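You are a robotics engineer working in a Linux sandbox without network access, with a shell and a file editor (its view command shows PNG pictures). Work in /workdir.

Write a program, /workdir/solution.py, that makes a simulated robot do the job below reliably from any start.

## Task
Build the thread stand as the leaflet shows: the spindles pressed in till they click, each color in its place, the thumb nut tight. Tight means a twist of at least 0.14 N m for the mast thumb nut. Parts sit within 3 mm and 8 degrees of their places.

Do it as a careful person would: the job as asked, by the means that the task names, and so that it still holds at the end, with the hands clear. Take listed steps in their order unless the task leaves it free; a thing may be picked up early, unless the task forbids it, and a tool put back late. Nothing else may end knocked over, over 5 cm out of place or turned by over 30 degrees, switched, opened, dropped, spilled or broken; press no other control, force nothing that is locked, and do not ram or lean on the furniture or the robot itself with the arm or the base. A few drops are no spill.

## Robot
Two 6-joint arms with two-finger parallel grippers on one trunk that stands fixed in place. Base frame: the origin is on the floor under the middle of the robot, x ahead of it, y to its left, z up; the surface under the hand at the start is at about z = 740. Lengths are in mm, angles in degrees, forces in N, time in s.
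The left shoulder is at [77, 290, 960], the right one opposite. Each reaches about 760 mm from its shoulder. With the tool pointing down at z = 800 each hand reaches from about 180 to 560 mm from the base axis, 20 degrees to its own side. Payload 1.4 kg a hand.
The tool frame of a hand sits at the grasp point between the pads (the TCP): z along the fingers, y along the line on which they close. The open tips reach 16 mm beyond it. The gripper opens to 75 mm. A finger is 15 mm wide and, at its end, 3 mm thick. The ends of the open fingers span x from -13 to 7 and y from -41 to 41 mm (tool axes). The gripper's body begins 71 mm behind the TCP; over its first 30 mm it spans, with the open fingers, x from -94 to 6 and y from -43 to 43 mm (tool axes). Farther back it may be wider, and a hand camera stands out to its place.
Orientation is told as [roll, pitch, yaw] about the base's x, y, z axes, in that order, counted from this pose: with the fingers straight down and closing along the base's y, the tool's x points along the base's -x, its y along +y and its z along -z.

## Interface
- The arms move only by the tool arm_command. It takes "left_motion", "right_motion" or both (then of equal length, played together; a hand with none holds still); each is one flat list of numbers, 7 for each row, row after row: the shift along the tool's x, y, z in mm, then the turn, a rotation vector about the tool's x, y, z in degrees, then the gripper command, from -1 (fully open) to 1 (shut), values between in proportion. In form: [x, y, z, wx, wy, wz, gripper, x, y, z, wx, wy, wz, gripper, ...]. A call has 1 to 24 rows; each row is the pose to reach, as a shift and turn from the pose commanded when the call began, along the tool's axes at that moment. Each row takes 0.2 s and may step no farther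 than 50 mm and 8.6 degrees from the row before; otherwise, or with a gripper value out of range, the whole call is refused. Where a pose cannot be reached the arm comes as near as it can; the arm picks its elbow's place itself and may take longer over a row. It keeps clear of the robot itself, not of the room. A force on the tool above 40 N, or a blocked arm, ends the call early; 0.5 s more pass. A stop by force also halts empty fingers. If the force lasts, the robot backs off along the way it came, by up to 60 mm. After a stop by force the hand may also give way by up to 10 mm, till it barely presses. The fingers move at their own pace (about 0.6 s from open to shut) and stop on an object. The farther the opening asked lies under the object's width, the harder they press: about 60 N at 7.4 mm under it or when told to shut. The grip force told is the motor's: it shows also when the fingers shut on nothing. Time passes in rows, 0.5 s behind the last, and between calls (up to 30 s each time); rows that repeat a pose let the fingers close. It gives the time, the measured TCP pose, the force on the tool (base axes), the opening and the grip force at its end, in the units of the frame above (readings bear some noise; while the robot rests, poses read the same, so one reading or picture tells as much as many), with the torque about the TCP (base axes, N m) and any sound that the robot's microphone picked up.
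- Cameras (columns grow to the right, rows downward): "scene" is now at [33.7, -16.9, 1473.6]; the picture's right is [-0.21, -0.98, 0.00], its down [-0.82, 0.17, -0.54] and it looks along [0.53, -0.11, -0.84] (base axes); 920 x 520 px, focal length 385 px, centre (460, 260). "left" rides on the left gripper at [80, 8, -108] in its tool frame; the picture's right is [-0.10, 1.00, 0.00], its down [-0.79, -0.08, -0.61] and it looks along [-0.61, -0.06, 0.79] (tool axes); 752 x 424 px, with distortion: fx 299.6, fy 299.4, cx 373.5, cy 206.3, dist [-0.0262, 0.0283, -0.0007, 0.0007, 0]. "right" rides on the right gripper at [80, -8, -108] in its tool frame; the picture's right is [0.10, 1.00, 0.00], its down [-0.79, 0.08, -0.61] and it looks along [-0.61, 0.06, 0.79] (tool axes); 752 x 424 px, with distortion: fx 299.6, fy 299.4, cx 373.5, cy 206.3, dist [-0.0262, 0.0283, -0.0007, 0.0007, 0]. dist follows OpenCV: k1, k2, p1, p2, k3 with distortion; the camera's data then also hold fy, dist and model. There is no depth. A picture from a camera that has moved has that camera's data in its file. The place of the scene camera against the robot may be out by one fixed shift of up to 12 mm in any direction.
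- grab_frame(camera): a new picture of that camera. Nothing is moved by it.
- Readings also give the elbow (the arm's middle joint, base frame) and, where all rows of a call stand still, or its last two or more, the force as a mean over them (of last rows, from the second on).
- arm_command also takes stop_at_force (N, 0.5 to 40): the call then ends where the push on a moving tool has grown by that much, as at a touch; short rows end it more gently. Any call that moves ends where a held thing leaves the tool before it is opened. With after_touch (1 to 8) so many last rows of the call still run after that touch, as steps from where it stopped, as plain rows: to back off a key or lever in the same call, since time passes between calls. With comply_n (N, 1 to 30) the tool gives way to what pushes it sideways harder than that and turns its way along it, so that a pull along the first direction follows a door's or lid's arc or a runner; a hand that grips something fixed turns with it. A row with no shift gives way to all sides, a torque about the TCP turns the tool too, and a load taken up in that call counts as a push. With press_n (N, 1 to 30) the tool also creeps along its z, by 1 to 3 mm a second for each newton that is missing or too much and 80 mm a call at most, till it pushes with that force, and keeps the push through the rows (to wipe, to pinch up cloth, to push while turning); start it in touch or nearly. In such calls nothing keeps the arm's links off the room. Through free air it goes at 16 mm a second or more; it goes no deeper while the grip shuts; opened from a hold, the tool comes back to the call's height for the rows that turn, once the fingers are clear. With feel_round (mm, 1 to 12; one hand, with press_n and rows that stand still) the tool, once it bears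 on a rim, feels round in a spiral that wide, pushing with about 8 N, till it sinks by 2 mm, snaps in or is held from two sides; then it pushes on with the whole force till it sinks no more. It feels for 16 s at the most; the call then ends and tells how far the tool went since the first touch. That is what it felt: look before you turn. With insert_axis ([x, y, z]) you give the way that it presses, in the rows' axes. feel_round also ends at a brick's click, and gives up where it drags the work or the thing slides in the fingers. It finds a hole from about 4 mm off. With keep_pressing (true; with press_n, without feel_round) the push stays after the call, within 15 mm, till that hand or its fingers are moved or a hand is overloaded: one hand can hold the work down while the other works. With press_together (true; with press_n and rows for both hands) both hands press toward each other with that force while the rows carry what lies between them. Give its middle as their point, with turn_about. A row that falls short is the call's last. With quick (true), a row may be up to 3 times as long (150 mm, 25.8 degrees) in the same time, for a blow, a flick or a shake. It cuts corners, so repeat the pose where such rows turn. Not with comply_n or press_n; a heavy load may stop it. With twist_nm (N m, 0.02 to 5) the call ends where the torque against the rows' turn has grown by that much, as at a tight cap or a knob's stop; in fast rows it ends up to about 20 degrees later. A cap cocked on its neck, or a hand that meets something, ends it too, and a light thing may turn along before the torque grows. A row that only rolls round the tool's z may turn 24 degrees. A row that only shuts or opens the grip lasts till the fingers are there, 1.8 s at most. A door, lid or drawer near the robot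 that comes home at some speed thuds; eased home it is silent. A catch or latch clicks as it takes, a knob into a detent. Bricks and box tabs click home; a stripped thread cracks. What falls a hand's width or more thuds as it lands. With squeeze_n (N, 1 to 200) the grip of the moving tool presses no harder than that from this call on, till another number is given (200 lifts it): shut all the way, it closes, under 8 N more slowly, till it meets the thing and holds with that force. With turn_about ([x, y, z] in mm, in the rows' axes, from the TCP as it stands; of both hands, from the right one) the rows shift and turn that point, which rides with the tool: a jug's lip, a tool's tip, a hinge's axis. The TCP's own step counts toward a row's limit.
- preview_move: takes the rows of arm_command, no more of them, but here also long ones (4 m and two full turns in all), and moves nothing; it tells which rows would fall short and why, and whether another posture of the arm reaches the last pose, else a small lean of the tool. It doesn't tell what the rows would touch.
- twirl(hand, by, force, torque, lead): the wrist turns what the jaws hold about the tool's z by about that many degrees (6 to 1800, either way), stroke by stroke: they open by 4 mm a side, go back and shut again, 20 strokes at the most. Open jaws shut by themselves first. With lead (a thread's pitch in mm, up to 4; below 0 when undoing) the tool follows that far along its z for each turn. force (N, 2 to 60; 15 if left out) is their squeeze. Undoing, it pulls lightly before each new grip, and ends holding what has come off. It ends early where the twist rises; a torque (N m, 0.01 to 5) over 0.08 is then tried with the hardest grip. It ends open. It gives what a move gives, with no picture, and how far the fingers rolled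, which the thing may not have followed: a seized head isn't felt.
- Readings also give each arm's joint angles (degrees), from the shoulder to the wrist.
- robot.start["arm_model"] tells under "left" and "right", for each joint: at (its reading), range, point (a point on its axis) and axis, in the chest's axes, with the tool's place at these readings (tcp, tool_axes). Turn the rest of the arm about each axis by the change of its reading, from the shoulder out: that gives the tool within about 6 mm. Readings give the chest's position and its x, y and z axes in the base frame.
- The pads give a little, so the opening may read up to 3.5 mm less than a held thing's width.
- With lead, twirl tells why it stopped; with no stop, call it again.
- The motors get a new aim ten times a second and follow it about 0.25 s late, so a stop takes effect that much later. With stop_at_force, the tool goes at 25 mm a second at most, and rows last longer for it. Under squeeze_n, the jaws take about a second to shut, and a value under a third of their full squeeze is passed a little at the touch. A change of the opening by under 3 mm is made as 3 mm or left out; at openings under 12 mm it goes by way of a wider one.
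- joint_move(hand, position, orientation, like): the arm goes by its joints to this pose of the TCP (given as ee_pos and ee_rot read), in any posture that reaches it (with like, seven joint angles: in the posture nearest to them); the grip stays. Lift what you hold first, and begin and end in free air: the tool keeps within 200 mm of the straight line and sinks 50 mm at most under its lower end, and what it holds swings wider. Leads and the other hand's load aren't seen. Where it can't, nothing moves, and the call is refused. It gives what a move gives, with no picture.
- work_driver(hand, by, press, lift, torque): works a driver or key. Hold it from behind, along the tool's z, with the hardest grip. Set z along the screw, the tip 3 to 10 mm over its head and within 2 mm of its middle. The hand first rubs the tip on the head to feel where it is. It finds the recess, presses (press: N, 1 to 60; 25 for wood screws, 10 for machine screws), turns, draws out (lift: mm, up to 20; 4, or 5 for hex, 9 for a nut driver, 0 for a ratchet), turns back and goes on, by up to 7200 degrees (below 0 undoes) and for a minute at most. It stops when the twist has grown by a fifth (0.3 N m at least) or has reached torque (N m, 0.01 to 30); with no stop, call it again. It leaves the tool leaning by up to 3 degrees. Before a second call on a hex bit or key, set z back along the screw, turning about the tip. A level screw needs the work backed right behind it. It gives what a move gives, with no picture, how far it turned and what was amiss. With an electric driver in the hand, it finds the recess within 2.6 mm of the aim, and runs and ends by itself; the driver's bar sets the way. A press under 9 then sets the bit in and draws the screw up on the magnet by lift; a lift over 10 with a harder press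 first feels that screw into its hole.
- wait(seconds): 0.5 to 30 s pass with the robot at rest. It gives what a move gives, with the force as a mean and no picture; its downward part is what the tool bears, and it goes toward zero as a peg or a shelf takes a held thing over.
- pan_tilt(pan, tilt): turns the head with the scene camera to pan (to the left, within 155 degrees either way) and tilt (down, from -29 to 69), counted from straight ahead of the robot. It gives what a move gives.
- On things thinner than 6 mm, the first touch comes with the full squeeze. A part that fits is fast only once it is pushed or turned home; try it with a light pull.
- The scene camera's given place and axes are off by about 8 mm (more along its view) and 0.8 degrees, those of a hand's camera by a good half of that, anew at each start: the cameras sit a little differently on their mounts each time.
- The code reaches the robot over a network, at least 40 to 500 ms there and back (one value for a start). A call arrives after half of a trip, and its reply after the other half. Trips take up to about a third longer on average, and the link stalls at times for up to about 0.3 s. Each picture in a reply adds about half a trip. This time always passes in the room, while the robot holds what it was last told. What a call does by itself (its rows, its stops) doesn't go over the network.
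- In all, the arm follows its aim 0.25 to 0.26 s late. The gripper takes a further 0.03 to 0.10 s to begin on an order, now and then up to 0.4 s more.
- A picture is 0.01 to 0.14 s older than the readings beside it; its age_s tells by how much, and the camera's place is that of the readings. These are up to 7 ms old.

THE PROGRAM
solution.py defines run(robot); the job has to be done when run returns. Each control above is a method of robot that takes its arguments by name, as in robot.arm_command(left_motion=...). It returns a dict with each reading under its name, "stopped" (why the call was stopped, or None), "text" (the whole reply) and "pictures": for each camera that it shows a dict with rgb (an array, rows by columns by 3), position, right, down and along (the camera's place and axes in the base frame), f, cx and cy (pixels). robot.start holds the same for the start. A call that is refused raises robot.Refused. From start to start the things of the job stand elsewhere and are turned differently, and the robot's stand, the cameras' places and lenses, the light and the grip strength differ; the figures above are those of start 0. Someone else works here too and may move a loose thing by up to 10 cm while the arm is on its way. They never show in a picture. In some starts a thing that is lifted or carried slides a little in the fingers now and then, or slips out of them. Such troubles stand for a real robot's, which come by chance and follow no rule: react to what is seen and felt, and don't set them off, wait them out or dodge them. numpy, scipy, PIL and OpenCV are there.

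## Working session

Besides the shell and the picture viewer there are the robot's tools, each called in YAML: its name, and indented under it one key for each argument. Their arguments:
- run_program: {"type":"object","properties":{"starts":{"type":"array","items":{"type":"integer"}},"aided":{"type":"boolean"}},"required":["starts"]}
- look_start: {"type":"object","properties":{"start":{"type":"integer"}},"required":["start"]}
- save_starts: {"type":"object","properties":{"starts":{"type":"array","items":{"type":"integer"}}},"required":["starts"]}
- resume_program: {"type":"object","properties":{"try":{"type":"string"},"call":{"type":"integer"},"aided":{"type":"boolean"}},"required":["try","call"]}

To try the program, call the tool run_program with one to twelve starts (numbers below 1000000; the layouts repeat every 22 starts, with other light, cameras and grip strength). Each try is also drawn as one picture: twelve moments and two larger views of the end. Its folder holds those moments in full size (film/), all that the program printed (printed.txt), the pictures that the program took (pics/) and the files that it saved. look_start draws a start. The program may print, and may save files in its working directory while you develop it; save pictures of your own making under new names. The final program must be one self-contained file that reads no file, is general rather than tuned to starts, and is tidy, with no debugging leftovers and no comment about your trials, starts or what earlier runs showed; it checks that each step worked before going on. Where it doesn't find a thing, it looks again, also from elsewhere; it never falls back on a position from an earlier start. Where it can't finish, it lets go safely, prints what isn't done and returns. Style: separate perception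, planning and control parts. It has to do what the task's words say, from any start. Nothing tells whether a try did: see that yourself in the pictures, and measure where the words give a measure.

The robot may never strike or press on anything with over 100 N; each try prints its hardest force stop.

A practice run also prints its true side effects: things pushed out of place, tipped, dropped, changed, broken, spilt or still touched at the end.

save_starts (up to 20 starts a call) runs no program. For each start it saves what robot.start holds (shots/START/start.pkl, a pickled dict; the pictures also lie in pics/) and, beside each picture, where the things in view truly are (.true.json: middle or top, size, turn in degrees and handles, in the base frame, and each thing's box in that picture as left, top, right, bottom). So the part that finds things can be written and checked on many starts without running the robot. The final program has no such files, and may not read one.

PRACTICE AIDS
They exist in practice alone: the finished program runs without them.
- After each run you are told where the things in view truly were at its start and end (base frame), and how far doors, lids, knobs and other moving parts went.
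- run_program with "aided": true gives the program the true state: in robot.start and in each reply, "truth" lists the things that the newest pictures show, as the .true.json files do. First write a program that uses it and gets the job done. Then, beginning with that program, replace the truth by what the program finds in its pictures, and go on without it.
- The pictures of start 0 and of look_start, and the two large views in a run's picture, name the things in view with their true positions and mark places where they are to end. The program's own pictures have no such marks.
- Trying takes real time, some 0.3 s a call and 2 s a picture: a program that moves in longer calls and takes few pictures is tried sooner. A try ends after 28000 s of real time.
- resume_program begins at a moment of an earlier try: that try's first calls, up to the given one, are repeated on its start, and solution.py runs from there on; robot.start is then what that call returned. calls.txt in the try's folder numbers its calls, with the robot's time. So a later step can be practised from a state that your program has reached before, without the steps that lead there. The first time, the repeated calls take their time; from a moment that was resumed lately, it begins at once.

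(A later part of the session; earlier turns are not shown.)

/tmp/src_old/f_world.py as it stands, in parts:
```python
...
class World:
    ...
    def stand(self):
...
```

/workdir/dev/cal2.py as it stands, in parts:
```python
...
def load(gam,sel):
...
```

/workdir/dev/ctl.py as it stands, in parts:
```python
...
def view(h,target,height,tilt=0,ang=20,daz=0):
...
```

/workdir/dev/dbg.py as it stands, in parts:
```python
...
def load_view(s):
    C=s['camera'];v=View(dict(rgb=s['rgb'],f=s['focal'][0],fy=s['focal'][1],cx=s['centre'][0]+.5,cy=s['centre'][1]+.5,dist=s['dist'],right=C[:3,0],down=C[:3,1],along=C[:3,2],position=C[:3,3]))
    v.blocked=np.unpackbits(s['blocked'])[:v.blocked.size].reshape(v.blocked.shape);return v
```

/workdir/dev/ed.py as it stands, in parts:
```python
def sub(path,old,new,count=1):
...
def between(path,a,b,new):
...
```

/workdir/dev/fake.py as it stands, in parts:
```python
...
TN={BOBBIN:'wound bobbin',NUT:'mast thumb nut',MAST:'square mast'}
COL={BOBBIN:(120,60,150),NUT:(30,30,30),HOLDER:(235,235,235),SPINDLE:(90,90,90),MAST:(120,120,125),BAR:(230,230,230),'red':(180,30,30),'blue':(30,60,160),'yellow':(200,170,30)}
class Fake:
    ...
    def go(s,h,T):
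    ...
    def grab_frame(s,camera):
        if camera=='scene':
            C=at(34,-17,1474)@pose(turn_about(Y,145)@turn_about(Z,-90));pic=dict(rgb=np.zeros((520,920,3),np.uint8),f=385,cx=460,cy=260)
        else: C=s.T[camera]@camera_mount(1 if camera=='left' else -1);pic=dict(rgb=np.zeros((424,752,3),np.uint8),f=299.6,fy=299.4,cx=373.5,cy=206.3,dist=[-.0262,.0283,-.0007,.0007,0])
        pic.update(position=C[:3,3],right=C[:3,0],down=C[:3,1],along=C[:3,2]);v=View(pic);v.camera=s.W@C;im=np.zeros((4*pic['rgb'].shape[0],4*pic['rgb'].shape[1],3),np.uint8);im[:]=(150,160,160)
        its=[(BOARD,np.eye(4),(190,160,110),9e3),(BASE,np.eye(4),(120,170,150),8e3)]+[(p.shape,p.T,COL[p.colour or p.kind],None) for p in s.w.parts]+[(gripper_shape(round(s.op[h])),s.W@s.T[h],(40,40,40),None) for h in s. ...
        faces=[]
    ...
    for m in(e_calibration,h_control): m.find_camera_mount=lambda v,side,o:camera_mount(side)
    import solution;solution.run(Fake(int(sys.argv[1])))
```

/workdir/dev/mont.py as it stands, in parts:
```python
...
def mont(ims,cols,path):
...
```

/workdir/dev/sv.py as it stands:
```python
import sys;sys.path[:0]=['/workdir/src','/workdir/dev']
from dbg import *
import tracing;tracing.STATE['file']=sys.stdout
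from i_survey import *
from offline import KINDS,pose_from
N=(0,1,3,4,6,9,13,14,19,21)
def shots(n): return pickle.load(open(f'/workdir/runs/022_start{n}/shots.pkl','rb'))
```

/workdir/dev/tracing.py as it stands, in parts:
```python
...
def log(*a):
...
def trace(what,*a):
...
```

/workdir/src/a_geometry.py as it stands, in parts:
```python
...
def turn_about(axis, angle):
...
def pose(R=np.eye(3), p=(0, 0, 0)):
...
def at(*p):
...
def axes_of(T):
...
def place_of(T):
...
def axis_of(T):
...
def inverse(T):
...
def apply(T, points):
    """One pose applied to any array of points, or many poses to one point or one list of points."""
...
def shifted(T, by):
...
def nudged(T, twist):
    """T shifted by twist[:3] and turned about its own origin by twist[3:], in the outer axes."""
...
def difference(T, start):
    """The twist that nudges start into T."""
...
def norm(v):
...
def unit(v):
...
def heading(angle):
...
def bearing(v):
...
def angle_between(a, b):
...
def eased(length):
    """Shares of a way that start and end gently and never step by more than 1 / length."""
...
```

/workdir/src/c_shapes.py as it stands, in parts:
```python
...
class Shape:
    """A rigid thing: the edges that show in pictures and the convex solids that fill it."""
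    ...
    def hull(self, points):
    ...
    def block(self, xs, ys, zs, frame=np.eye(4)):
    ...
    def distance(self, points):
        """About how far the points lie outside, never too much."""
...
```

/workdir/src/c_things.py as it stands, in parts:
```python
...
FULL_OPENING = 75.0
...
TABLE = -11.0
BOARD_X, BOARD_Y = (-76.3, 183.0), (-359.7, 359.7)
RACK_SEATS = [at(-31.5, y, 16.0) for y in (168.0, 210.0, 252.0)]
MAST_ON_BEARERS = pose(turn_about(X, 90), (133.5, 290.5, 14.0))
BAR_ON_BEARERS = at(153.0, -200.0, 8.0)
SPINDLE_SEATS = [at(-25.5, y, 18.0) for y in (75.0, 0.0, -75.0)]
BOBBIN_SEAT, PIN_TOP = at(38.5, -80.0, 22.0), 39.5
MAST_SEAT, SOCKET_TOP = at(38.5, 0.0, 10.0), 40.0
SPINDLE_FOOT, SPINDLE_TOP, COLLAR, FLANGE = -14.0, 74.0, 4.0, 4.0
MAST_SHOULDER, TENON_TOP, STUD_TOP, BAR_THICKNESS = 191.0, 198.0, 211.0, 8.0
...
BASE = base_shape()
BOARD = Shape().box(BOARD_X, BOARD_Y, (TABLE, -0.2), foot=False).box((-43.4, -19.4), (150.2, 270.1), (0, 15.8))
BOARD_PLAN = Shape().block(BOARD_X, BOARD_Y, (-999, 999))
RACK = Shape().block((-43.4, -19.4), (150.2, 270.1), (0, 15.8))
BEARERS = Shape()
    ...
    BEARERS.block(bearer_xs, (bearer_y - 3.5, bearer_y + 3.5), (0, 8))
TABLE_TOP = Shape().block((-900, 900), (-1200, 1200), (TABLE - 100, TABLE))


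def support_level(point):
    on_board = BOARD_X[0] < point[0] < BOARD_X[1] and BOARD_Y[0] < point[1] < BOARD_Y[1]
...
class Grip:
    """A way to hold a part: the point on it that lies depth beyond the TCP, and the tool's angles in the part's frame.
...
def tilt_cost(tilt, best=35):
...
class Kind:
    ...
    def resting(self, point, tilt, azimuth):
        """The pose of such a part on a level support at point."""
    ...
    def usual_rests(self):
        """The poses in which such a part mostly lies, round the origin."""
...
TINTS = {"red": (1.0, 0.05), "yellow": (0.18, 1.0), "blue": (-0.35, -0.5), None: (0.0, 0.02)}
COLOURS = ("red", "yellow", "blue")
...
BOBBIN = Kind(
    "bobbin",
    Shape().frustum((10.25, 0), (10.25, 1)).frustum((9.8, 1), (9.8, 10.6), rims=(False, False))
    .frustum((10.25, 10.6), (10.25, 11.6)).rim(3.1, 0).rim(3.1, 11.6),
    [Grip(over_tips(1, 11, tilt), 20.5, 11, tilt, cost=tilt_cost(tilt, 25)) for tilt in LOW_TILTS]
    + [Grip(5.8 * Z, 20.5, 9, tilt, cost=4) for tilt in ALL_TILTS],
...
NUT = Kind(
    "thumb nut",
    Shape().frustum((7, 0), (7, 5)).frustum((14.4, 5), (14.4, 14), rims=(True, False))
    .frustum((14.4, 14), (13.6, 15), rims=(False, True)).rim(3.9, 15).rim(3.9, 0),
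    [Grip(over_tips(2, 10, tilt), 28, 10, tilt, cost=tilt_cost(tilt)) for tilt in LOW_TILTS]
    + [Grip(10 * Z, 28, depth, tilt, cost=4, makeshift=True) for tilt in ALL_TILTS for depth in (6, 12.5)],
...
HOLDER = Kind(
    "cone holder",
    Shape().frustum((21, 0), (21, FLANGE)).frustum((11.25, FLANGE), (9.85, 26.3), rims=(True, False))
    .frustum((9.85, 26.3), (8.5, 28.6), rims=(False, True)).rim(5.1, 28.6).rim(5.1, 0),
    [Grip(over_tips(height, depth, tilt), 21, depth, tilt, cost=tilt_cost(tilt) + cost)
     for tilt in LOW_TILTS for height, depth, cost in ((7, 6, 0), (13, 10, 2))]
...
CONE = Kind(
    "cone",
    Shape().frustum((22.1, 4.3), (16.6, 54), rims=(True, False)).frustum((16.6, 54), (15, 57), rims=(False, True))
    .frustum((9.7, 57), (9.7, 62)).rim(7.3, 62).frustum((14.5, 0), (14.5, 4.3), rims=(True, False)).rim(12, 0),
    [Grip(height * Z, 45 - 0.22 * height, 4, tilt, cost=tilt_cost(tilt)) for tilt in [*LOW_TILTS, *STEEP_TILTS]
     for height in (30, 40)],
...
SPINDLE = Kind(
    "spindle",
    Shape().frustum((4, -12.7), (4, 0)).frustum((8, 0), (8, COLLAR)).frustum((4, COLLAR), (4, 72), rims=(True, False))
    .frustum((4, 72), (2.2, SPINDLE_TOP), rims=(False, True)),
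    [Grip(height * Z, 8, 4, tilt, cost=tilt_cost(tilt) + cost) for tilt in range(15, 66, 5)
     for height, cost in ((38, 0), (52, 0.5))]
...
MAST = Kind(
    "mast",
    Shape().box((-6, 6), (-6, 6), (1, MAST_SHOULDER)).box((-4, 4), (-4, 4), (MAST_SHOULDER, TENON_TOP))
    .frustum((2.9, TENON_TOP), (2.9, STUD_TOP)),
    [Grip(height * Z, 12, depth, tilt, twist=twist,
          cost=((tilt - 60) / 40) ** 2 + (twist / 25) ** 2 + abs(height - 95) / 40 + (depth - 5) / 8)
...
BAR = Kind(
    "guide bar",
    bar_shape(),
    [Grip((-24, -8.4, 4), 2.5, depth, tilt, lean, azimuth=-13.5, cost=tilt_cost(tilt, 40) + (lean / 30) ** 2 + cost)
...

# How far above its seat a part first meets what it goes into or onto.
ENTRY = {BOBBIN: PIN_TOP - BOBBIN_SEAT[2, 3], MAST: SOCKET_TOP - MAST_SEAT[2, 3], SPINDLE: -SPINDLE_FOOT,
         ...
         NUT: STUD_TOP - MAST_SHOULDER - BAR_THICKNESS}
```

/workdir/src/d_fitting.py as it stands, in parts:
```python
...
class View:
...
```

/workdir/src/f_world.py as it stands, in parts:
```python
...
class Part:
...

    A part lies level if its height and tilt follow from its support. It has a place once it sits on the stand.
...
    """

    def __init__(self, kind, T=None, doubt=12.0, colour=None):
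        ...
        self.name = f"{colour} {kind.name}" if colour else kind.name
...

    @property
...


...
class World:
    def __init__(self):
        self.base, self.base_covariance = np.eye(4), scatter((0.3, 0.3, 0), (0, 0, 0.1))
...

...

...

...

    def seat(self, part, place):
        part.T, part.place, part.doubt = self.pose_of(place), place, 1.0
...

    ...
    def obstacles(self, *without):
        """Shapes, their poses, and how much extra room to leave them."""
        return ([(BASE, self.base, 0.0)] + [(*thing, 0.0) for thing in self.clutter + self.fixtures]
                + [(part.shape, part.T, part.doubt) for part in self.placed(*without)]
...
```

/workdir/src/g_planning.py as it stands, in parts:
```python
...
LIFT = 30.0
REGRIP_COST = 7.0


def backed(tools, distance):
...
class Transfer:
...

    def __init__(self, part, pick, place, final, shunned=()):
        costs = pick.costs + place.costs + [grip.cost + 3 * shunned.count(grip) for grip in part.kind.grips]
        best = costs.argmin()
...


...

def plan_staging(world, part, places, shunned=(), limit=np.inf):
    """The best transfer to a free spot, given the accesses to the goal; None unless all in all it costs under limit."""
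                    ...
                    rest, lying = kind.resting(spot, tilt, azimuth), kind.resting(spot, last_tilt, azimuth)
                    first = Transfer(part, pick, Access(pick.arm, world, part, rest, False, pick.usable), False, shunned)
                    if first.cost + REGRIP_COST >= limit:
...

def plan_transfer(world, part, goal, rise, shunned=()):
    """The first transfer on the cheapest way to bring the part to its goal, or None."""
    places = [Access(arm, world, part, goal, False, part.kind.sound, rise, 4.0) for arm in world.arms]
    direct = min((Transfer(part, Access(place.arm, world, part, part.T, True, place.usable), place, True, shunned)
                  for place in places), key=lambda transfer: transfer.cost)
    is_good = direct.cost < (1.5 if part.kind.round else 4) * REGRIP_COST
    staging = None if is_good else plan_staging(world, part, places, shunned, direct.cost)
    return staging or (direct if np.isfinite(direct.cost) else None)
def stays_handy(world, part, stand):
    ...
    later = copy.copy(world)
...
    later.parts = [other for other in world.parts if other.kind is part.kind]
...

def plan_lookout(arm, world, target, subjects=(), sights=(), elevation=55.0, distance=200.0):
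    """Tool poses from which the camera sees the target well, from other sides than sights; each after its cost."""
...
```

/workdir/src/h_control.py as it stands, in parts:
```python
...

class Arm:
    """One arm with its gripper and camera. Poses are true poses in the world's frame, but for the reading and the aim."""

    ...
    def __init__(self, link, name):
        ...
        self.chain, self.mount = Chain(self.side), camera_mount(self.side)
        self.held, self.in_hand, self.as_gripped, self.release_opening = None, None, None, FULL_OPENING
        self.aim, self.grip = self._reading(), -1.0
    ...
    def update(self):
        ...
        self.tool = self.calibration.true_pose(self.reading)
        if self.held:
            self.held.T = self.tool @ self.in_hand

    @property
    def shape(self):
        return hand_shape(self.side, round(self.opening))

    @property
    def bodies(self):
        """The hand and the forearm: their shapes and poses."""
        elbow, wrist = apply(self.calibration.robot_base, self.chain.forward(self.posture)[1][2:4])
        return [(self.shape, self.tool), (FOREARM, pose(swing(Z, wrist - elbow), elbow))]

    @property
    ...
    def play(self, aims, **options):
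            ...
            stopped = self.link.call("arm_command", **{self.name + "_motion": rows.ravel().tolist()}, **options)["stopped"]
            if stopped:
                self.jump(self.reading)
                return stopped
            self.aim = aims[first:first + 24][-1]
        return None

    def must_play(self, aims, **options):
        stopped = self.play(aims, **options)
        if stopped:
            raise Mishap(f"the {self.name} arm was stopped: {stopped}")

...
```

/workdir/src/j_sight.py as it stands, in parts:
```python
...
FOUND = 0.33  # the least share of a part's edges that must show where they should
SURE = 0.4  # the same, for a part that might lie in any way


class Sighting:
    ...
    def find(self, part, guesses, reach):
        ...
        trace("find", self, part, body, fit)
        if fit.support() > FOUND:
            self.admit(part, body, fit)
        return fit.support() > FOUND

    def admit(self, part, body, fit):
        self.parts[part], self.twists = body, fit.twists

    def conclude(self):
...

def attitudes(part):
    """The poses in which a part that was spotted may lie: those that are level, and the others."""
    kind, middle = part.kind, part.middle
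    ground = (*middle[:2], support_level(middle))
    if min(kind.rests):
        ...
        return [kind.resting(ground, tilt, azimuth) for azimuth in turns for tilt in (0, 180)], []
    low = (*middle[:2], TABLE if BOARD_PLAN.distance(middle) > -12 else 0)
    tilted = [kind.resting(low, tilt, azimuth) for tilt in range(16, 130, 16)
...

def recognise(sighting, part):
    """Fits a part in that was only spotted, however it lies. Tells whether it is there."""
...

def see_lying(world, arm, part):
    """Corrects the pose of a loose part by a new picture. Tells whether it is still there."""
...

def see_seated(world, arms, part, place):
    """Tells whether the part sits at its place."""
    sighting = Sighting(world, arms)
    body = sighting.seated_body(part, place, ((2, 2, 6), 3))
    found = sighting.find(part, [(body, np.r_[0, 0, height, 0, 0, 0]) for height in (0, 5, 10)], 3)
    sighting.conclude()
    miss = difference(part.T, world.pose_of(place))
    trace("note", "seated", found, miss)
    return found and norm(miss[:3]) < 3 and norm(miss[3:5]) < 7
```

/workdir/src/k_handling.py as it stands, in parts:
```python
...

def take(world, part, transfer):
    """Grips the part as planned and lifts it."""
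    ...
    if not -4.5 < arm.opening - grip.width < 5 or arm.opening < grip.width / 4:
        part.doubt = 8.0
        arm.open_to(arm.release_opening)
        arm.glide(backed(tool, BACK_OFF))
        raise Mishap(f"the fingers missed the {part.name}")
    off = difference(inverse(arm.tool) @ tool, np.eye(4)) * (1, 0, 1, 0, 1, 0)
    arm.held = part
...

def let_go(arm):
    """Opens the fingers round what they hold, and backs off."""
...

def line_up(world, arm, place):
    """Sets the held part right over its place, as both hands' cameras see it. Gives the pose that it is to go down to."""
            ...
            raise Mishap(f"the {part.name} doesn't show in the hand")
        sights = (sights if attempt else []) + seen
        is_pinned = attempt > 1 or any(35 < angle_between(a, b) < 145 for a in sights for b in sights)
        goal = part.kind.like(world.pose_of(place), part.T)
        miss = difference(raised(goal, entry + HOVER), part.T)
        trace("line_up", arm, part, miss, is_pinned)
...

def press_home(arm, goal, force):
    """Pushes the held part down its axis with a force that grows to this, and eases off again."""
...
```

```bash
cd /workdir; export OMP_NUM_THREADS=1 OPENBLAS_NUM_THREADS=1; cat > src/i_survey.py <<'E'
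from itertools import permutations
import cv2
import numpy as np
from a_geometry import *
from c_things import *
from d_fitting import *
from e_calibration import *
from f_world import *
from tracing import trace

# ======================================================================== perception: surveying the table

BOARD_HEIGHT = 751.0  # in the robot's frame
ZONE = (-290, 310), (-580, 550)  # the table round the board


def shade(rgb):
    return np.log(rgb + 3).mean(-1)


def tint(rgb):
    return -np.diff(np.log(rgb + 3), axis=-1)


def is_green(rgb):
    red_green, green_blue = np.moveaxis(tint(rgb), -1, 0)
    greenness = green_blue - red_green
    return (greenness - np.median(greenness) > 0.12) & (red_green < -0.04)


def is_wood(rgb):
    tints = tint(rgb)
    return norm(tints - np.median(tints, (0, 1)) - (0.12, 0.28)) < 0.16


def ramp(values, low, high):
    return np.clip((values - low) / (high - low), 0, 1)


def likeness(part, rgb, ground):
    """How well colours suit the part (0 to 1), given the colour of the ground beside them."""
    darkest, lightest = part.kind.shades
    relative = shade(rgb) - shade(ground)
    off = norm(tint(rgb) - TINTS[part.colour]) / (0.45 if part.colour else 0.17)
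    return ramp(off, 1.5, 0.7) * ramp(relative, darkest - 0.2, darkest) * ramp(relative, lightest + 0.3, lightest)


def disc(radius):
    return cv2.getStructuringElement(cv2.MORPH_ELLIPSE, (2 * int(radius) + 1,) * 2)


def has_its_colour(view, part, T, others):
    """Whether the picture has the part's colour where the part would show at T."""
    nearer = [(shape, where) for shape, where in others if norm(apply(where, shape.middle) - view.eye) < norm(place_of(T) - view.eye)]
    free = ~np.any([view.blocked, *(view.silhouette(*other) for other in nearer)], 0)
    shown = view.silhouette(part.shape, T)
    inside, around = free & (shown > 0), free & (cv2.dilate(shown, disc(14)) > cv2.dilate(shown, disc(4)))
    if inside.sum() < 20 or around.sum() < 20:
        return False
    return likeness(part, view.rgb[inside], np.median(view.rgb[around], 0)).mean() > 0.3


def patches(mask, count=12):
    """The rows and columns of the largest connected patches."""
    _, labels, stats, _ = cv2.connectedComponentsWithStats(np.uint8(mask))
    return [np.nonzero(labels == i) for i in 1 + np.argsort(-stats[1:, cv2.CC_STAT_AREA])[:count]]


class Map:
    """A picture laid out flat on a level, as if seen from straight above."""

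    STEP = 2.0

    def __init__(self, view, xs, ys, level=0.0):
        self.view = view
        self.points = np.stack(np.meshgrid(np.arange(*xs, self.STEP), np.arange(*ys, self.STEP), level, indexing="ij"), -1)[:, :, 0]
        self.pixels = view.project(self.points).astype(np.float32)
        self.rgb = self.warp(cv2.GaussianBlur(view.rgb, (0, 0), 0.6))

    def warp(self, image):
        return cv2.remap(np.float32(image), self.pixels, None, cv2.INTER_LINEAR)

    def plates(self, has_colour, length, width):
        """The poses of patches of about this size, with y along their length."""
        mask = cv2.morphologyEx(np.uint8(has_colour(self.rgb)), cv2.MORPH_OPEN, disc(1))
        for patch in patches(cv2.morphologyEx(mask, cv2.MORPH_CLOSE, disc(4))):
            middle, sides, angle = cv2.minAreaRect(np.float32(self.points[patch][:, :2]))
            if 0.65 < max(sides) / length < 1.3 and 0.5 < min(sides) / width < 1.5:
                yield pose(turn_about(Z, (angle + 90 * (sides[0] > sides[1]) + 90) % 180 - 90), (*middle, 0))


class Survey(Map):
    """A map of what stands out from the bare table, board and base."""

    def __init__(self, view, world):
        super().__init__(view, *ZONE)
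        self.world, self.ground = world, np.zeros_like(self.rgb)
        edge, seen = BOARD_PLAN.distance(self.points), self.warp(view.blocked == 0) > 0.99
        base = self.warp(view.silhouette(BASE, world.base, grow=1)) > 0
        for region, core in ((edge <= 0, (edge < -4) & ~base), (edge > 0, (edge > 14) & ~base), (base, base)):
            if (core & seen).sum() > 50:
                self.ground[region] = self._typical(core & seen)[region]
        lighter, recoloured = shade(self.rgb) - shade(self.ground), norm(tint(self.rgb) - tint(self.ground))
        contrast = np.hypot(np.where(base, 0, lighter) / 0.22, recoloured / 0.16)
        self.novelty = ramp(contrast, 0.3, 1.0)
        self.counts = seen & ((edge < -3) | (edge > 9) | (lighter > 0) | (contrast > 4))

    def _typical(self, mask):
        """The usual colour round each place, by the places in the mask."""
        weights = np.float32(mask & (norm(tint(self.rgb) - tint(np.median(self.rgb[mask], 0))) < 0.15))[..., None] + 1e-6
        smooth = cv2.blur(self.rgb * weights, (41, 41)) / cv2.blur(weights, (41, 41))[..., None]
        return np.float32(cv2.medianBlur(np.uint8(np.where(weights > 0.5, self.rgb, smooth).clip(0, 255)), 37))

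    def clutter(self):
        """Shapes round the large coloured things that lie beside the board."""
        coloured = (norm(tint(self.rgb)) > 0.55) & (BOARD_PLAN.distance(self.points) > 6)
        shapes = []
        for patch in patches(cv2.morphologyEx(np.uint8(coloured), cv2.MORPH_OPEN, disc(17))):
            points = self.view.on_level(self.pixels[patch], TABLE + 20)[:, :2]
            rim = cv2.approxPolyDP(cv2.convexHull(np.float32(points)), 3, True)[:, 0]
            rings = ((rim, 0), (rim, 20), (rim + 22 * unit(points.mean(0) - rim), 55))
            shapes.append(Shape().hull([(*point, TABLE + z) for ring, z in rings for point in ring]))
        return shapes

    def spots(self, part, count=8):
        """Rough poses at which the part seems to lie among the things that are known, the likeliest first."""
        known = [(RACK, np.eye(4)), (BEARERS, np.eye(4)), *self.world.occluders(part), *self.world.clutter]
        covered = self.warp(np.any([self.view.silhouette(*thing, grow=1) for thing in known], 0)) > 0
        weights = np.float32(self.counts & ~covered)
        evidence = np.float32(self.novelty * likeness(part, self.rgb, self.ground) * weights)
        rests, scores = part.kind.usual_rests(), []
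        for rest in rests:
            inner = self._footprint(part.shape, rest)
            outer = cv2.dilate(inner, disc(9)) - cv2.dilate(inner, disc(3))
            inside, outside = (cv2.filter2D(evidence, -1, kernel) / (cv2.filter2D(weights, -1, kernel) + 0.25 * kernel.sum())
                               for kernel in (inner, outer))
            scores.append(inside - outside)
        best, which, spots = np.max(scores, 0), np.argmax(scores, 0), []
        while len(spots) < count and best.max() > 0.08:
            cell = np.unravel_index(best.argmax(), best.shape)
            rest, level = rests[which[cell]], self.world.level_at(self.points[cell])
            middle = self.view.on_level(self.pixels[cell], level + apply(rest, part.shape.middle)[2])
            sharpness, T = self._outlined(part, shifted(rest, (*middle[:2], level)), known)
            spots.append((best[cell] * sharpness, T))
            best[norm(self.points - self.points[cell]) < part.shape.radius / 2 + 18] = 0
        return best_of(spots, count)

    def _footprint(self, shape, T):
        reach = int(shape.radius / self.STEP) + 10
        kernel = np.zeros((2 * reach + 1,) * 2, np.float32)
        for corners in shape.corners:
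            cv2.fillConvexPoly(kernel, cv2.convexHull(np.int32(np.rint(apply(T, corners)[:, 1::-1] / self.STEP + reach))), 1)
        return kernel

    def _outlined(self, part, T, known):
        """How well the part's edges match the picture near T, and the pose at which they do so best."""
        freedom = Freedom(apply(T, part.shape.middle), scatter((10, 10, 0), 0))
        reach = (6 + part.shape.radius / 4) * self.view.scale(freedom.pivot)
        score, twists = search(self.view, [Body(part.shape, T, freedom)], {}, freedom, reach, known, 1.5)
        return score, displaced(T, [freedom], twists)


def find_board(view):
    """The poses of the robot and of the head's camera in the world's frame, from a picture of that camera; or None."""
    bodies = [Body(BOARD, np.eye(4)), Body(MAST.shape, MAST_ON_BEARERS), Body(BAR.shape, BAR_ON_BEARERS),
              *(Body(SPINDLE.shape, seat) for seat in RACK_SEATS)]
    for plate in Map(view, (200, 900), (-650, 650), BOARD_HEIGHT).plates(is_wood, np.ptp(BOARD_Y), np.ptp(BOARD_X)):
        seen = view.at(inverse(plate @ at(-np.mean(BOARD_X), 0, BOARD_HEIGHT)) @ view.camera)
        seen.freedoms = [Freedom(np.zeros(3), scatter(10, (0.8, 0.8, 1.5)))]
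        fit = anchor(seen, bodies, [])
        trace("note", "board", fit.support())
        if fit.support() > 0.4:
            camera = displaced(seen.camera, seen.freedoms, fit.twists)
            R = turn_about(Z, bearing((camera @ inverse(view.camera))[:3, 0]))
            return pose(R, (*(place_of(camera) - R @ view.eye)[:2], -BOARD_HEIGHT)), camera
    return None


def find_base(view, world):
    """The base's pose by a picture from a camera whose pose is known, however the base was moved; or None."""
    guesses = [world.base] + [shifted(plate, (level - 0.0) * Z) @ pose(turn_about(Z, angle))
                              for plate in Map(view, *ZONE, 14.0).plates(is_green, 220, 113)
                              for level in [support_level(place_of(plate))] for angle in (0, 180)]
    fits = []
    for guess in guesses:
        for angle in (0, -5, 5):
            freedom = Freedom(place_of(guess), scatter((12, 12, 0), (0, 0, 5)))
            bodies = [Body(BASE, guess, freedom)]
            bodies += [Body(part.shape, guess @ inverse(world.base) @ part.T, freedom) for part in world.seated]
            others = world.occluders(*world.seated)
            start = search(view, bodies, {freedom: np.r_[np.zeros(5), angle]}, freedom, 25 * view.scale(freedom.pivot), others)[1]
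            fit = Fit([view], bodies, start, others, (3, 2, 1, 0.6), 2.0)
            fits.append((fit.support(), fit.support(), fit.pose(bodies[0])))
    support, T = best_of(fits, 1)[0]
    trace("note", "base", support, difference(T, np.eye(4)))
    return T if support > 0.4 else None


def read_leaflet(view):
    """The cones' colours from left to right in the leaflet's picture from above, and a shape round the leaflet; or None."""
    flat = Map(view, (BOARD_X[1], 600), ZONE[1], TABLE)
    for patch in patches(cv2.morphologyEx(np.uint8(is_green(flat.rgb)), cv2.MORPH_CLOSE, disc(2)), 4):
        (near, right), (far, left) = np.percentile(flat.points[patch][:, :2], (1, 99), axis=0)
        if not (90 < left - right < 220 and far - near > 40):
            continue
        along, across = (flat.points[..., 0] - near) / (far - near), (left - flat.points[..., 1]) / (left - right)
        thirds = [tint(flat.rgb[(np.abs(along - 0.27) < 0.23) & (np.abs(across - middle) < 0.11)]) for middle in (0.17, 0.5, 0.83)]
        scores = [(sum(np.percentile(third @ unit(TINTS[colour]), 85) for third, colour in zip(thirds, order)), order)
                  for order in permutations(COLOURS)]
        (runner_up, _), (best, order) = sorted(scores)[-2:]
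        trace("note", "leaflet", order, best, runner_up, near, left)
        if best > runner_up + 0.25:
            sheet = [(near + x, y, TABLE + z) for x, z in ((-29, 0), (60, 300), (140, 0)) for y in (right - 50, left + 270)]
            return order, Shape().hull(sheet)
    return None
E
python3 - <<'E'
import sys;sys.path[:0]=['/workdir/dev']
from ed import *
sub('src/i_survey.py','''[shifted(plate, (level - 0.0) * Z) @ pose(turn_about(Z, angle))
                              for plate in Map(view, *ZONE, 14.0).plates(is_green, 220, 113)
                              for level in [support_level(place_of(plate))] for angle in (0, 180)]''','''[shifted(plate, support_level(place_of(plate)) * Z) @ pose(turn_about(Z, angle))
                              for plate in Map(view, *ZONE, 14.0).plates(is_green, 220, 113) for angle in (0, 180)]''')
f='src/f_world.py'
sub(f,"        self.level, self.place = True, None\n","        self.level, self.place, self.shunned = True, None, []\n")
sub(f,"It has a place once it sits on the stand.\n","It has a place once it sits on the stand.\n    Grips that have failed on it are shunned.\n")
sub(f,"self.parts, self.seated, self.arms, self.fixtures = [], [], [], []","self.parts, self.seated, self.arms, self.clutter, self.fixtures = [], [], [], [], []\n        self.head = None")
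sub(f,'''    def seat(self, part, place):''','''    def move_base(self, T):
        for part in self.seated:
            part.T = T @ inverse(self.base) @ part.T
        self.base, self.base_covariance = T, scatter((3, 3, 0), (0, 0, 1.5))

    def level_at(self, point):
        """The height of what a loose part would rest on here."""
        x, y, _ = apply(inverse(self.base), point)
        on_base = abs(x) < 56 and abs(y) < 110
        return self.base[2, 3] + (18.0 if x < 18 else 9.7) if on_base else support_level(point)

    def seat(self, part, place):''')
sub(f,"[(BASE, self.base, 0.0), *self.fixtures]","[(BASE, self.base, 0.0)] + [(*thing, 0.0) for thing in self.clutter + self.fixtures]")
sub('src/g_planning.py',"later.fixtures = world.fixtures + [(shape, T, 1.0) for shape, T in stand]","later.fixtures = world.fixtures + stand")
E
cat > /tmp/a.py <<'E'
import sys;sys.path[:0]=['/workdir/dev']
from sv import *
import time
for n in N:
    S=shots(n);v=load_view(S[0]);t=time.time();R,C=find_board(v);o=S[1]['origin'];v.camera=C;w=World();w.base=at(50,-60,0);B=find_base(v,w);w.base=B
    print(n,place_of(inverse(R))-o,'%.1fs'%(time.time()-t))
E
python3 /tmp/a.py
```

```text
#0 note board 0.6747660427590475
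#0 note base 0.7785623068142281 [ 0.1  0.6  0.   0.   0.  -0.2]
0 [ 3.7 -2.4  0. ] 0.7s
#0 note board 0.6819098008189325
#0 note base 0.7544329458040047 [ 0.5  0.1  0.   0.   0.  -0.2]
1 [-13.9 -10.2  -0. ] 0.8s
#0 note board 0.6589914943454226
#0 note base 0.7821654160552436 [ 0.7 -0.3  0.   0.   0.  -0.2]
3 [-16.7   1.2   0. ] 0.6s
#0 note board 0.7205127186603272
#0 note base 0.7811459844839825 [ 0.3 -0.2  0.   0.   0.  -0.1]
4 [ 2.  -0.5 -0. ] 0.6s
#0 note board 0.6982664096380505
#0 note base 0.7697372912974183 [ 0.6 -0.   0.   0.   0.  -0.1]
6 [-1.1  8.7  0. ] 0.7sTraceback (most recent call last):
  File "/tmp/a.py", line 5, in <module>
    S=shots(n);v=load_view(S[0]);t=time.time();R,C=find_board(v);o=S[1]['origin'];v.camera=C;w=World();w.base=at(50,-60,0);B=find_base(v,w);w.base=B
                                               ^^^
TypeError: cannot unpack non-iterable NoneType object
```

```bash
cd /workdir; export OMP_NUM_THREADS=1 OPENBLAS_NUM_THREADS=1; cat > /tmp/a.py <<'E'
import sys;sys.path[:0]=['/workdir/dev']
from sv import *
ims=[]
for n in (0,4,9,14,19,21):
    S=shots(n);v=load_view(S[0]);m=Map(v,(200,900),(-650,650),751);k=is_wood(m.rgb);im=m.rgb.copy();im[k]=im[k]*.5+(120,0,120);ims.append(lab(np.uint8(im)[::-1,::-1],n))
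    o=S[1]['origin'];b=(abs(m.points[...,0]-o[0]-53)<120)&(abs(m.points[...,1]-o[1])<340)
    print(n,np.median(tint(m.rgb),(0,1))*10,np.percentile(tint(m.rgb[b]),(30,50,90),axis=0).ravel()*10,[place_of(p) for p in m.plates(is_wood,720,260)])
mont(ims,2,'v/m.png')
E
python3 /tmp/a.py
```

```text
0 [-0.5  0.1] [1.1 2.4 1.3 2.7 1.6 3.1] [array([ 544., -117.,    0.])]
4 [0.  0.7] [1.5 2.9 1.7 3.2 1.9 3.8] [array([ 565.6, -117.4,    0. ])]
9 [0.1 0.7] [1.6 3.  1.8 3.3 2.  3.8] []
14 [0.  0.6] [1.5 2.8 1.7 3.1 1.9 3.6] [array([ 558.5, -137.8,    0. ])]
19 [-0.3  0.1] [1.3 2.2 1.4 2.6 1.7 3.2] [array([ 553.6, -139.9,    0. ])]
21 [0.4 0.7] [1.9 3.1 2.1 3.4 2.4 3.8] [array([557.4, -45.8,   0. ])]
```

View /workdir/v/m.png

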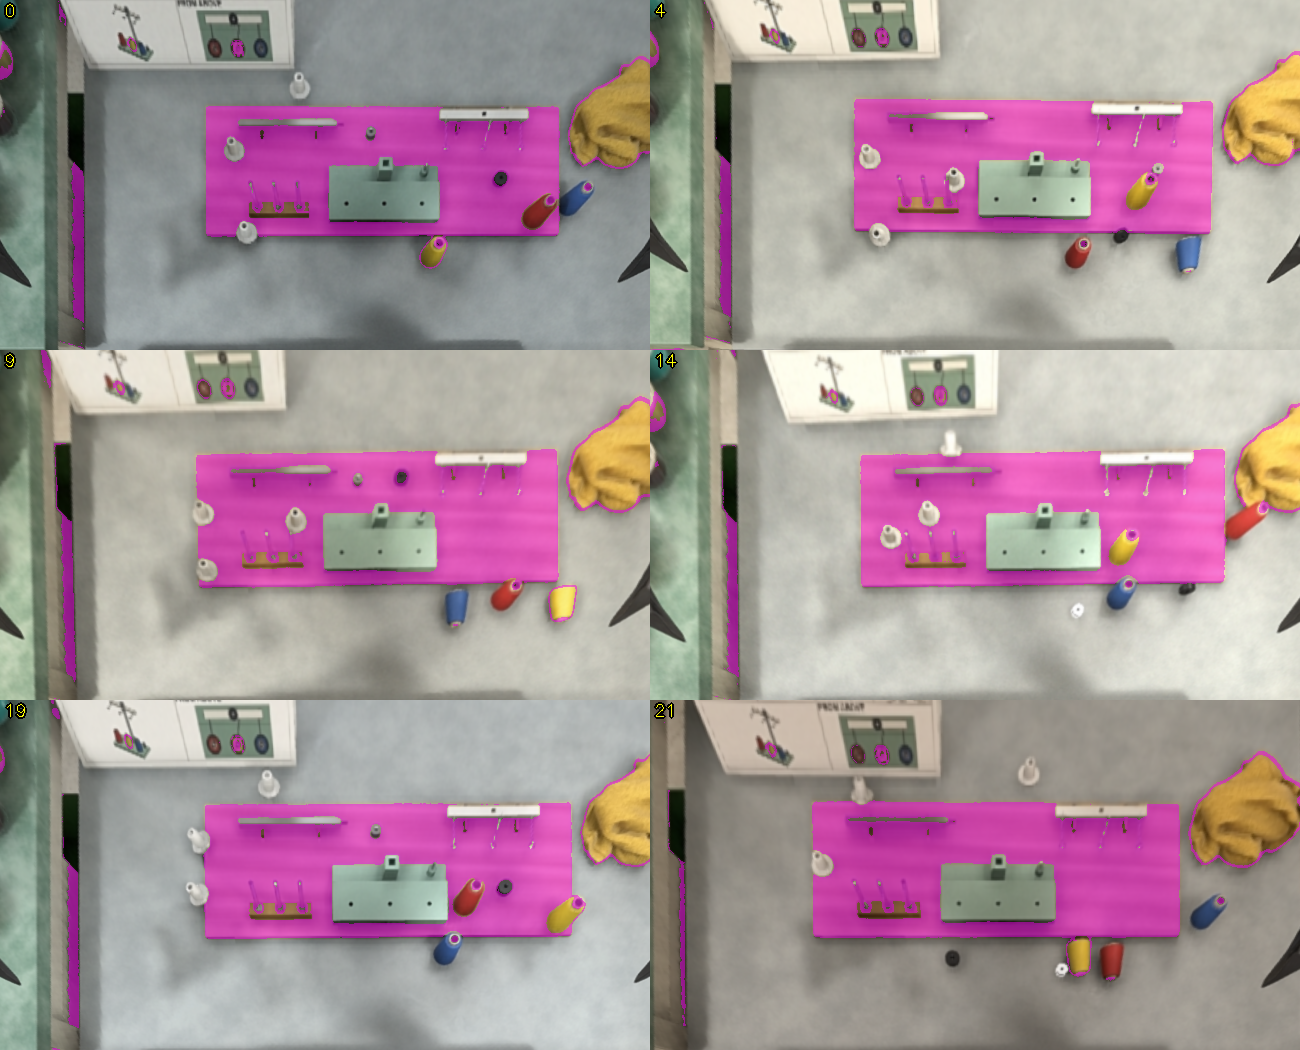

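```bash
cd /workdir; export OMP_NUM_THREADS=1 OPENBLAS_NUM_THREADS=1; python3 - <<'E'
import sys;sys.path[:0]=['/workdir/dev']
from ed import *
sub('src/i_survey.py','''        mask = cv2.morphologyEx(np.uint8(has_colour(self.rgb)), cv2.MORPH_OPEN, disc(1))
        for patch in patches(cv2.morphologyEx(mask, cv2.MORPH_CLOSE, disc(4))):
''','''        for patch in patches(cv2.morphologyEx(np.uint8(has_colour(self.rgb)), cv2.MORPH_OPEN, disc(width / 70))):
''')
f='src/h_control.py'
sub(f,'''class Arm:
''','''class Head:
    """The camera on the robot's head, and its pose in the world's frame."""

    def __init__(self, link, camera):
        self.link, self.camera = link, camera

    def view(self):
        """A picture with the arms masked out."""
        view = self.link.view("scene")
        view.camera = self.camera
        for arm in self.link.arms:
            for body in arm.bodies:
                view.blocked |= view.silhouette(*body, grow=8)
        return view


class Arm:
''')
sub(f,"self.release_opening = None, None, None, FULL_OPENING","self.held_width = None, None, None, 0.0\n        self.release_opening = FULL_OPENING")
sub(f,'''        if self.held:
            self.held.T = self.tool @ self.in_hand
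''','''        if self.held:
            self.held.T = self.tool @ self.in_hand

    def hold(self, part, in_hand):
        self.held, self.in_hand, self.as_gripped, self.held_width = part, in_hand, in_hand, self.opening
        self.update()

    def check_hold(self):
        if self.held and self.opening < self.held_width / 3:
            part, self.held = self.held, None
            part.T = None
            raise Mishap(f"the {part.name} slipped out of the {self.name} hand")
''')
sub(f,'''            if stopped:
                self.jump(self.reading)
                return stopped
            self.aim = aims[first:first + 24][-1]
''','''            self.aim = aims[first:first + 24][-1]
            if stopped:
                self.jump(self.reading)
            self.check_hold()
            if stopped:
                return stopped
''')
open(f,'a').write('''
    def close_and_twist(self, force, aims, torque):
        """Grips and goes through the aims. Tells whether the torque against their turn grew to this."""
        self.grip = 1.0
        return self.play([self.aim, self.aim, *aims], squeeze_n=force, twist_nm=torque) is not None
''')

f='src/j_sight.py'
sub(f,'''def attitudes(part):''','''def attitudes(world, part):''')
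sub(f,"support_level(middle))","world.level_at(middle))")
sub(f,"TABLE if BOARD_PLAN.distance(middle) > -12 else 0)","min(world.level_at(middle + 14 * out) for out in heading(np.arange(4) * 90)))")
between(f,'def recognise(sighting, part):','def see_lying(','''def recognise(world, arm, part):
    """Fits a part that was only spotted into a new picture, however it may lie.

    Gives how well it shows (0 to 1), its pose, and whether it lies level.
    """
    sighting, found = Sighting(world, [arm]), []
    sighting.conclude()
    for is_level, poses in zip((True, False), attitudes(world, part)):
        spreads = scatter((12, 12, 0.6), (0.3, 0.3, 5)) if is_level else scatter((12, 12, 4), 8)
        guesses = [(Body(part.shape, T, Freedom(apply(T, part.shape.middle), spreads)), np.zeros(6)) for T in poses]
        for body, fit in sighting.match(part, guesses, 10 + part.shape.radius / 2, 6) if guesses else []:
            found.append((fit.merit + 0.06 * is_level, fit.support(), fit.pose(body), is_level))
    support, T, is_level = best_of(found, 1)[0]
    others = [(BASE, world.base), *world.occluders(part)]
    overlap = -min(part.shape.gaps(T[None], *other)[0] for other in [(BASE, world.base), *world.certain(part)])
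    is_there = overlap < 3 and has_its_colour(sighting.views[0].at(arm.tool @ arm.mount), part, T, others[1:])
    trace("recognise", part, support, T, is_level, overlap, is_there)
    return support * is_there, T, is_level


''')
sub(f,"SURE = 0.4  # the same, for a part that might lie in any way\n","")
sub(f,'''        if fit.support() > FOUND:
            self.admit(part, body, fit)
        return fit.support() > FOUND

    def admit(self, part, body, fit):
        self.parts[part], self.twists = body, fit.twists
''','''        if fit.support() > FOUND:
            self.parts[part], self.twists = body, fit.twists
        return fit.support() > FOUND
''')
sub(f,'''    others = [(BASE, world.base), *world.occluders(part)]
    overlap = -min(part.shape.gaps(T[None], *other)[0] for other in [(BASE, world.base), *world.certain(part)])
    is_there = overlap < 3 and has_its_colour(sighting.views[0].at(arm.tool @ arm.mount), part, T, others[1:])
''','''    solids = [(BASE, world.base)] + [(other.shape, other.T) for other in world.placed(part) if other.doubt <= 2]
    overlap = -min(part.shape.gaps(T[None], *solid)[0] for solid in solids)
    is_there = overlap < 3 and has_its_colour(sighting.views[0].at(arm.tool @ arm.mount), part, T, world.occluders(part))
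''')
sub(f,'''def see_seated(world, arms, part, place):
    """Tells whether the part sits at its place."""
    sighting = Sighting(world, arms)
    body = sighting.seated_body(part, place, ((2, 2, 6), 3))
    found = sighting.find(part, [(body, np.r_[0, 0, height, 0, 0, 0]) for height in (0, 5, 10)], 3)
    sighting.conclude()
    miss = difference(part.T, world.pose_of(place))
    trace("note", "seated", found, miss)
    return found and norm(miss[:3]) < 3 and norm(miss[3:5]) < 7
''','''def see_seated(world, arms, part, place):
    """The twist by which the part is off its place; None if it doesn't show on the place's axis."""
    sighting = Sighting(world, arms)
    body = sighting.seated_body(part, place, ((2, 2, 8), 3))
    found = sighting.find(part, [(body, np.r_[0, 0, height, 0, 0, 0]) for height in np.arange(0, ENTRY[part.kind] + 1, 4)], 3)
    sighting.conclude()
    miss = difference(part.T, world.pose_of(place)) if found else None
    trace("note", "seated", part.name, miss)
    return miss


def see_stand(world, arm):
    """Updates the arm's calibration and the stand's pose. Tells whether the base shows where it should."""
    sighting = Sighting(world, [arm])
    return sighting.conclude().support(sighting.base) > FOUND
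''')
sub('src/c_things.py',"# How far above its seat","THREAD_START = 5.5  # how far above its seat the nut takes on the thread\n\n# How far above its seat")

f='src/g_planning.py'
sub(f,'''def plan_lookout(''','''def plan_pinch(world, bar, goal):
    """An arm and a tool pose at which its fingers shut on one of the bar's outer wires, with the bar at goal; or None."""
    grips = [Grip((-48, y, 4), 2.5, 8, tilt, lean, cost=tilt_cost(tilt, 55) + (lean / 20) ** 2)
             for y in (-75, 75) for tilt in range(30, 71, 10) for lean in (-15, 0, 15)]
    tools = goal @ np.array([grip.holding for grip in grips])
    plans = [(cost + grip.cost, arm, tool) for arm in world.arms for grip, tool, cost in
             zip(grips, tools, holding_costs(arm, world, bar, goal, tools, np.full(len(tools), PINCH_OPENING), 0.0, 3.0))]
    cost, arm, tool = min(plans, key=lambda plan: plan[0])
    return (arm, tool) if np.isfinite(cost) else None


def plan_lookout(''')
sub(f,"REGRIP_COST = 7.0\n","REGRIP_COST = 7.0\nPINCH_OPENING = 24.0\n")
sub(f,"def __init__(self, part, pick, place, final, shunned=()):","def __init__(self, part, pick, place, final):")
sub(f,"3 * shunned.count(grip)","3 * part.shunned.count(grip)")
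sub(f,"def plan_staging(world, part, places, shunned=(), limit=np.inf):","def plan_staging(world, part, places=(), limit=np.inf):")
sub(f,"pick.usable), False, shunned)","pick.usable), False)")
sub(f,"def plan_transfer(world, part, goal, rise, shunned=()):","def plan_transfer(world, part, goal, rise):")
sub(f,"place, True, shunned)","place, True)")
sub(f,"places, shunned, direct.cost)","places, direct.cost)")

f='src/k_handling.py'
between(f,"def take(","def let_go(",'''def take(world, part, transfer, rise=LIFT):
    """Grips the part as planned and lifts it."""
    arm, grip, planned = transfer.arm, transfer.grip, part.middle
    park(world, other_arm(world, arm))
    arm.release_opening = opening_for(part.kind, grip)
    arm.open_to(arm.release_opening)
    travel(world, arm, backed(part.T @ transfer.tool_on_part, BACK_OFF))
    for distance in (18, 3):
        if not see_lying(world, arm, part) or norm(part.middle - planned) > 8:
            part.doubt = 12.0
            arm.glide(backed(arm.tool, 30))
            raise Mishap(f"the {part.name} isn't where it was")
        arm.glide(backed(part.T @ transfer.tool_on_part, distance), pace=5.0)
    tool = part.T @ transfer.tool_on_part
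    arm.settle(tool, across=1.0, along=1.2)
    arm.close(part.kind.squeeze)
    trace("closed", arm, part, tool)
    if not -4.5 < arm.opening - grip.width < 5 or arm.opening < grip.width / 4:
        part.doubt = 8.0
        part.shunned.append(grip)
        arm.open_to(arm.release_opening)
        arm.glide(backed(tool, BACK_OFF))
        raise Mishap(f"the fingers missed the {part.name}")
    off = difference(inverse(arm.tool) @ tool, np.eye(4)) * (1, 0, 1, 0, 1, 0)
    arm.hold(part, nudged(np.eye(4), off) @ inverse(grip.holding))
    arm.shift(rise * Z, pace=5.0)
    see_held(world, arm)


''')
sub(f,"    part.doubt = 8.0\n\n\ndef line_up","    part.doubt = 8.0\n    trace(\"set_down\", part)\n\n\ndef line_up")
between(f,"def line_up(","@@@","") if False else None
s=open(f).read();i=s.index("def line_up(")
open(f,'w').write(s[:i].rstrip()+"\n")
open('src/m_fitting_in.py','w').write('''import numpy as np
from l_finding import *
from tracing import trace

# ======================================================================== control: putting the parts together


'''+s[i:])
f='src/m_fitting_in.py'
sub(f,'''        sights = (sights if attempt else []) + seen
''','''        sights = (sights if attempt else []) + seen
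        if attempt > 1 and not sights:
            raise Mishap("the stand isn't where it was")
''')
between(f,"def press_home(","@@@","") if False else None
s=open(f).read();i=s.index("def press_home(")
open(f,'w').write(s[:i]+'''def click_in(arm, goal):
    """Pushes the held part down its axis, harder each time, till it clicks. Tells whether it did."""
    shares = np.r_[eased(7), 1, 1, 1, 1 - eased(4)]
    for force in (24, 30, 35):
        arm.link.heard.clear()
        stopped = arm.play(arm.loaded(arm.reading, -np.outer(np.maximum(shares * force, 3), axis_of(goal))))
        trace("pressed", arm, goal, stopped)
        if any("snap" in sound or "click" in sound for sound in arm.link.heard):
            return True
    return False


def put_in(world, arm, place):
    """Fits the held part to its place and lets go."""
    part = arm.held
    for _ in range(2):
        goal = line_up(world, arm, place)
        has_entered = tap_in(arm, goal)
        world.base_was_touched()
        if has_entered:
            break
    else:
        raise Mishap(f"the {part.name} doesn't go in")
    if part.kind is SPINDLE and not click_in(arm, goal):
        raise Mishap("the spindle doesn't click")
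    if part.kind is not SPINDLE and not slide_home(arm, goal, 0.0 if part.kind.round else 3.0):
        raise Mishap(f"the {part.name} sticks on its way in")
    let_go(arm)


def centre_bar(world, bar, bias=0.0):
    """Turns the bar square to the base within its play, by shutting two fingers on one of its wires."""
    goal = pose(turn_about(Z, bias) @ axes_of(world.base), place_of(bar.T))
    plan = plan_pinch(world, bar, goal)
    if plan is None:
        raise Mishap("no hand can get at the guide bar's wires")
    arm, tool = plan
    park(world, other_arm(world, arm))
    arm.open_to(PINCH_OPENING)
    travel(world, arm, backed(tool, BACK_OFF))
    for distance in (20, 0):
        see_stand(world, arm)
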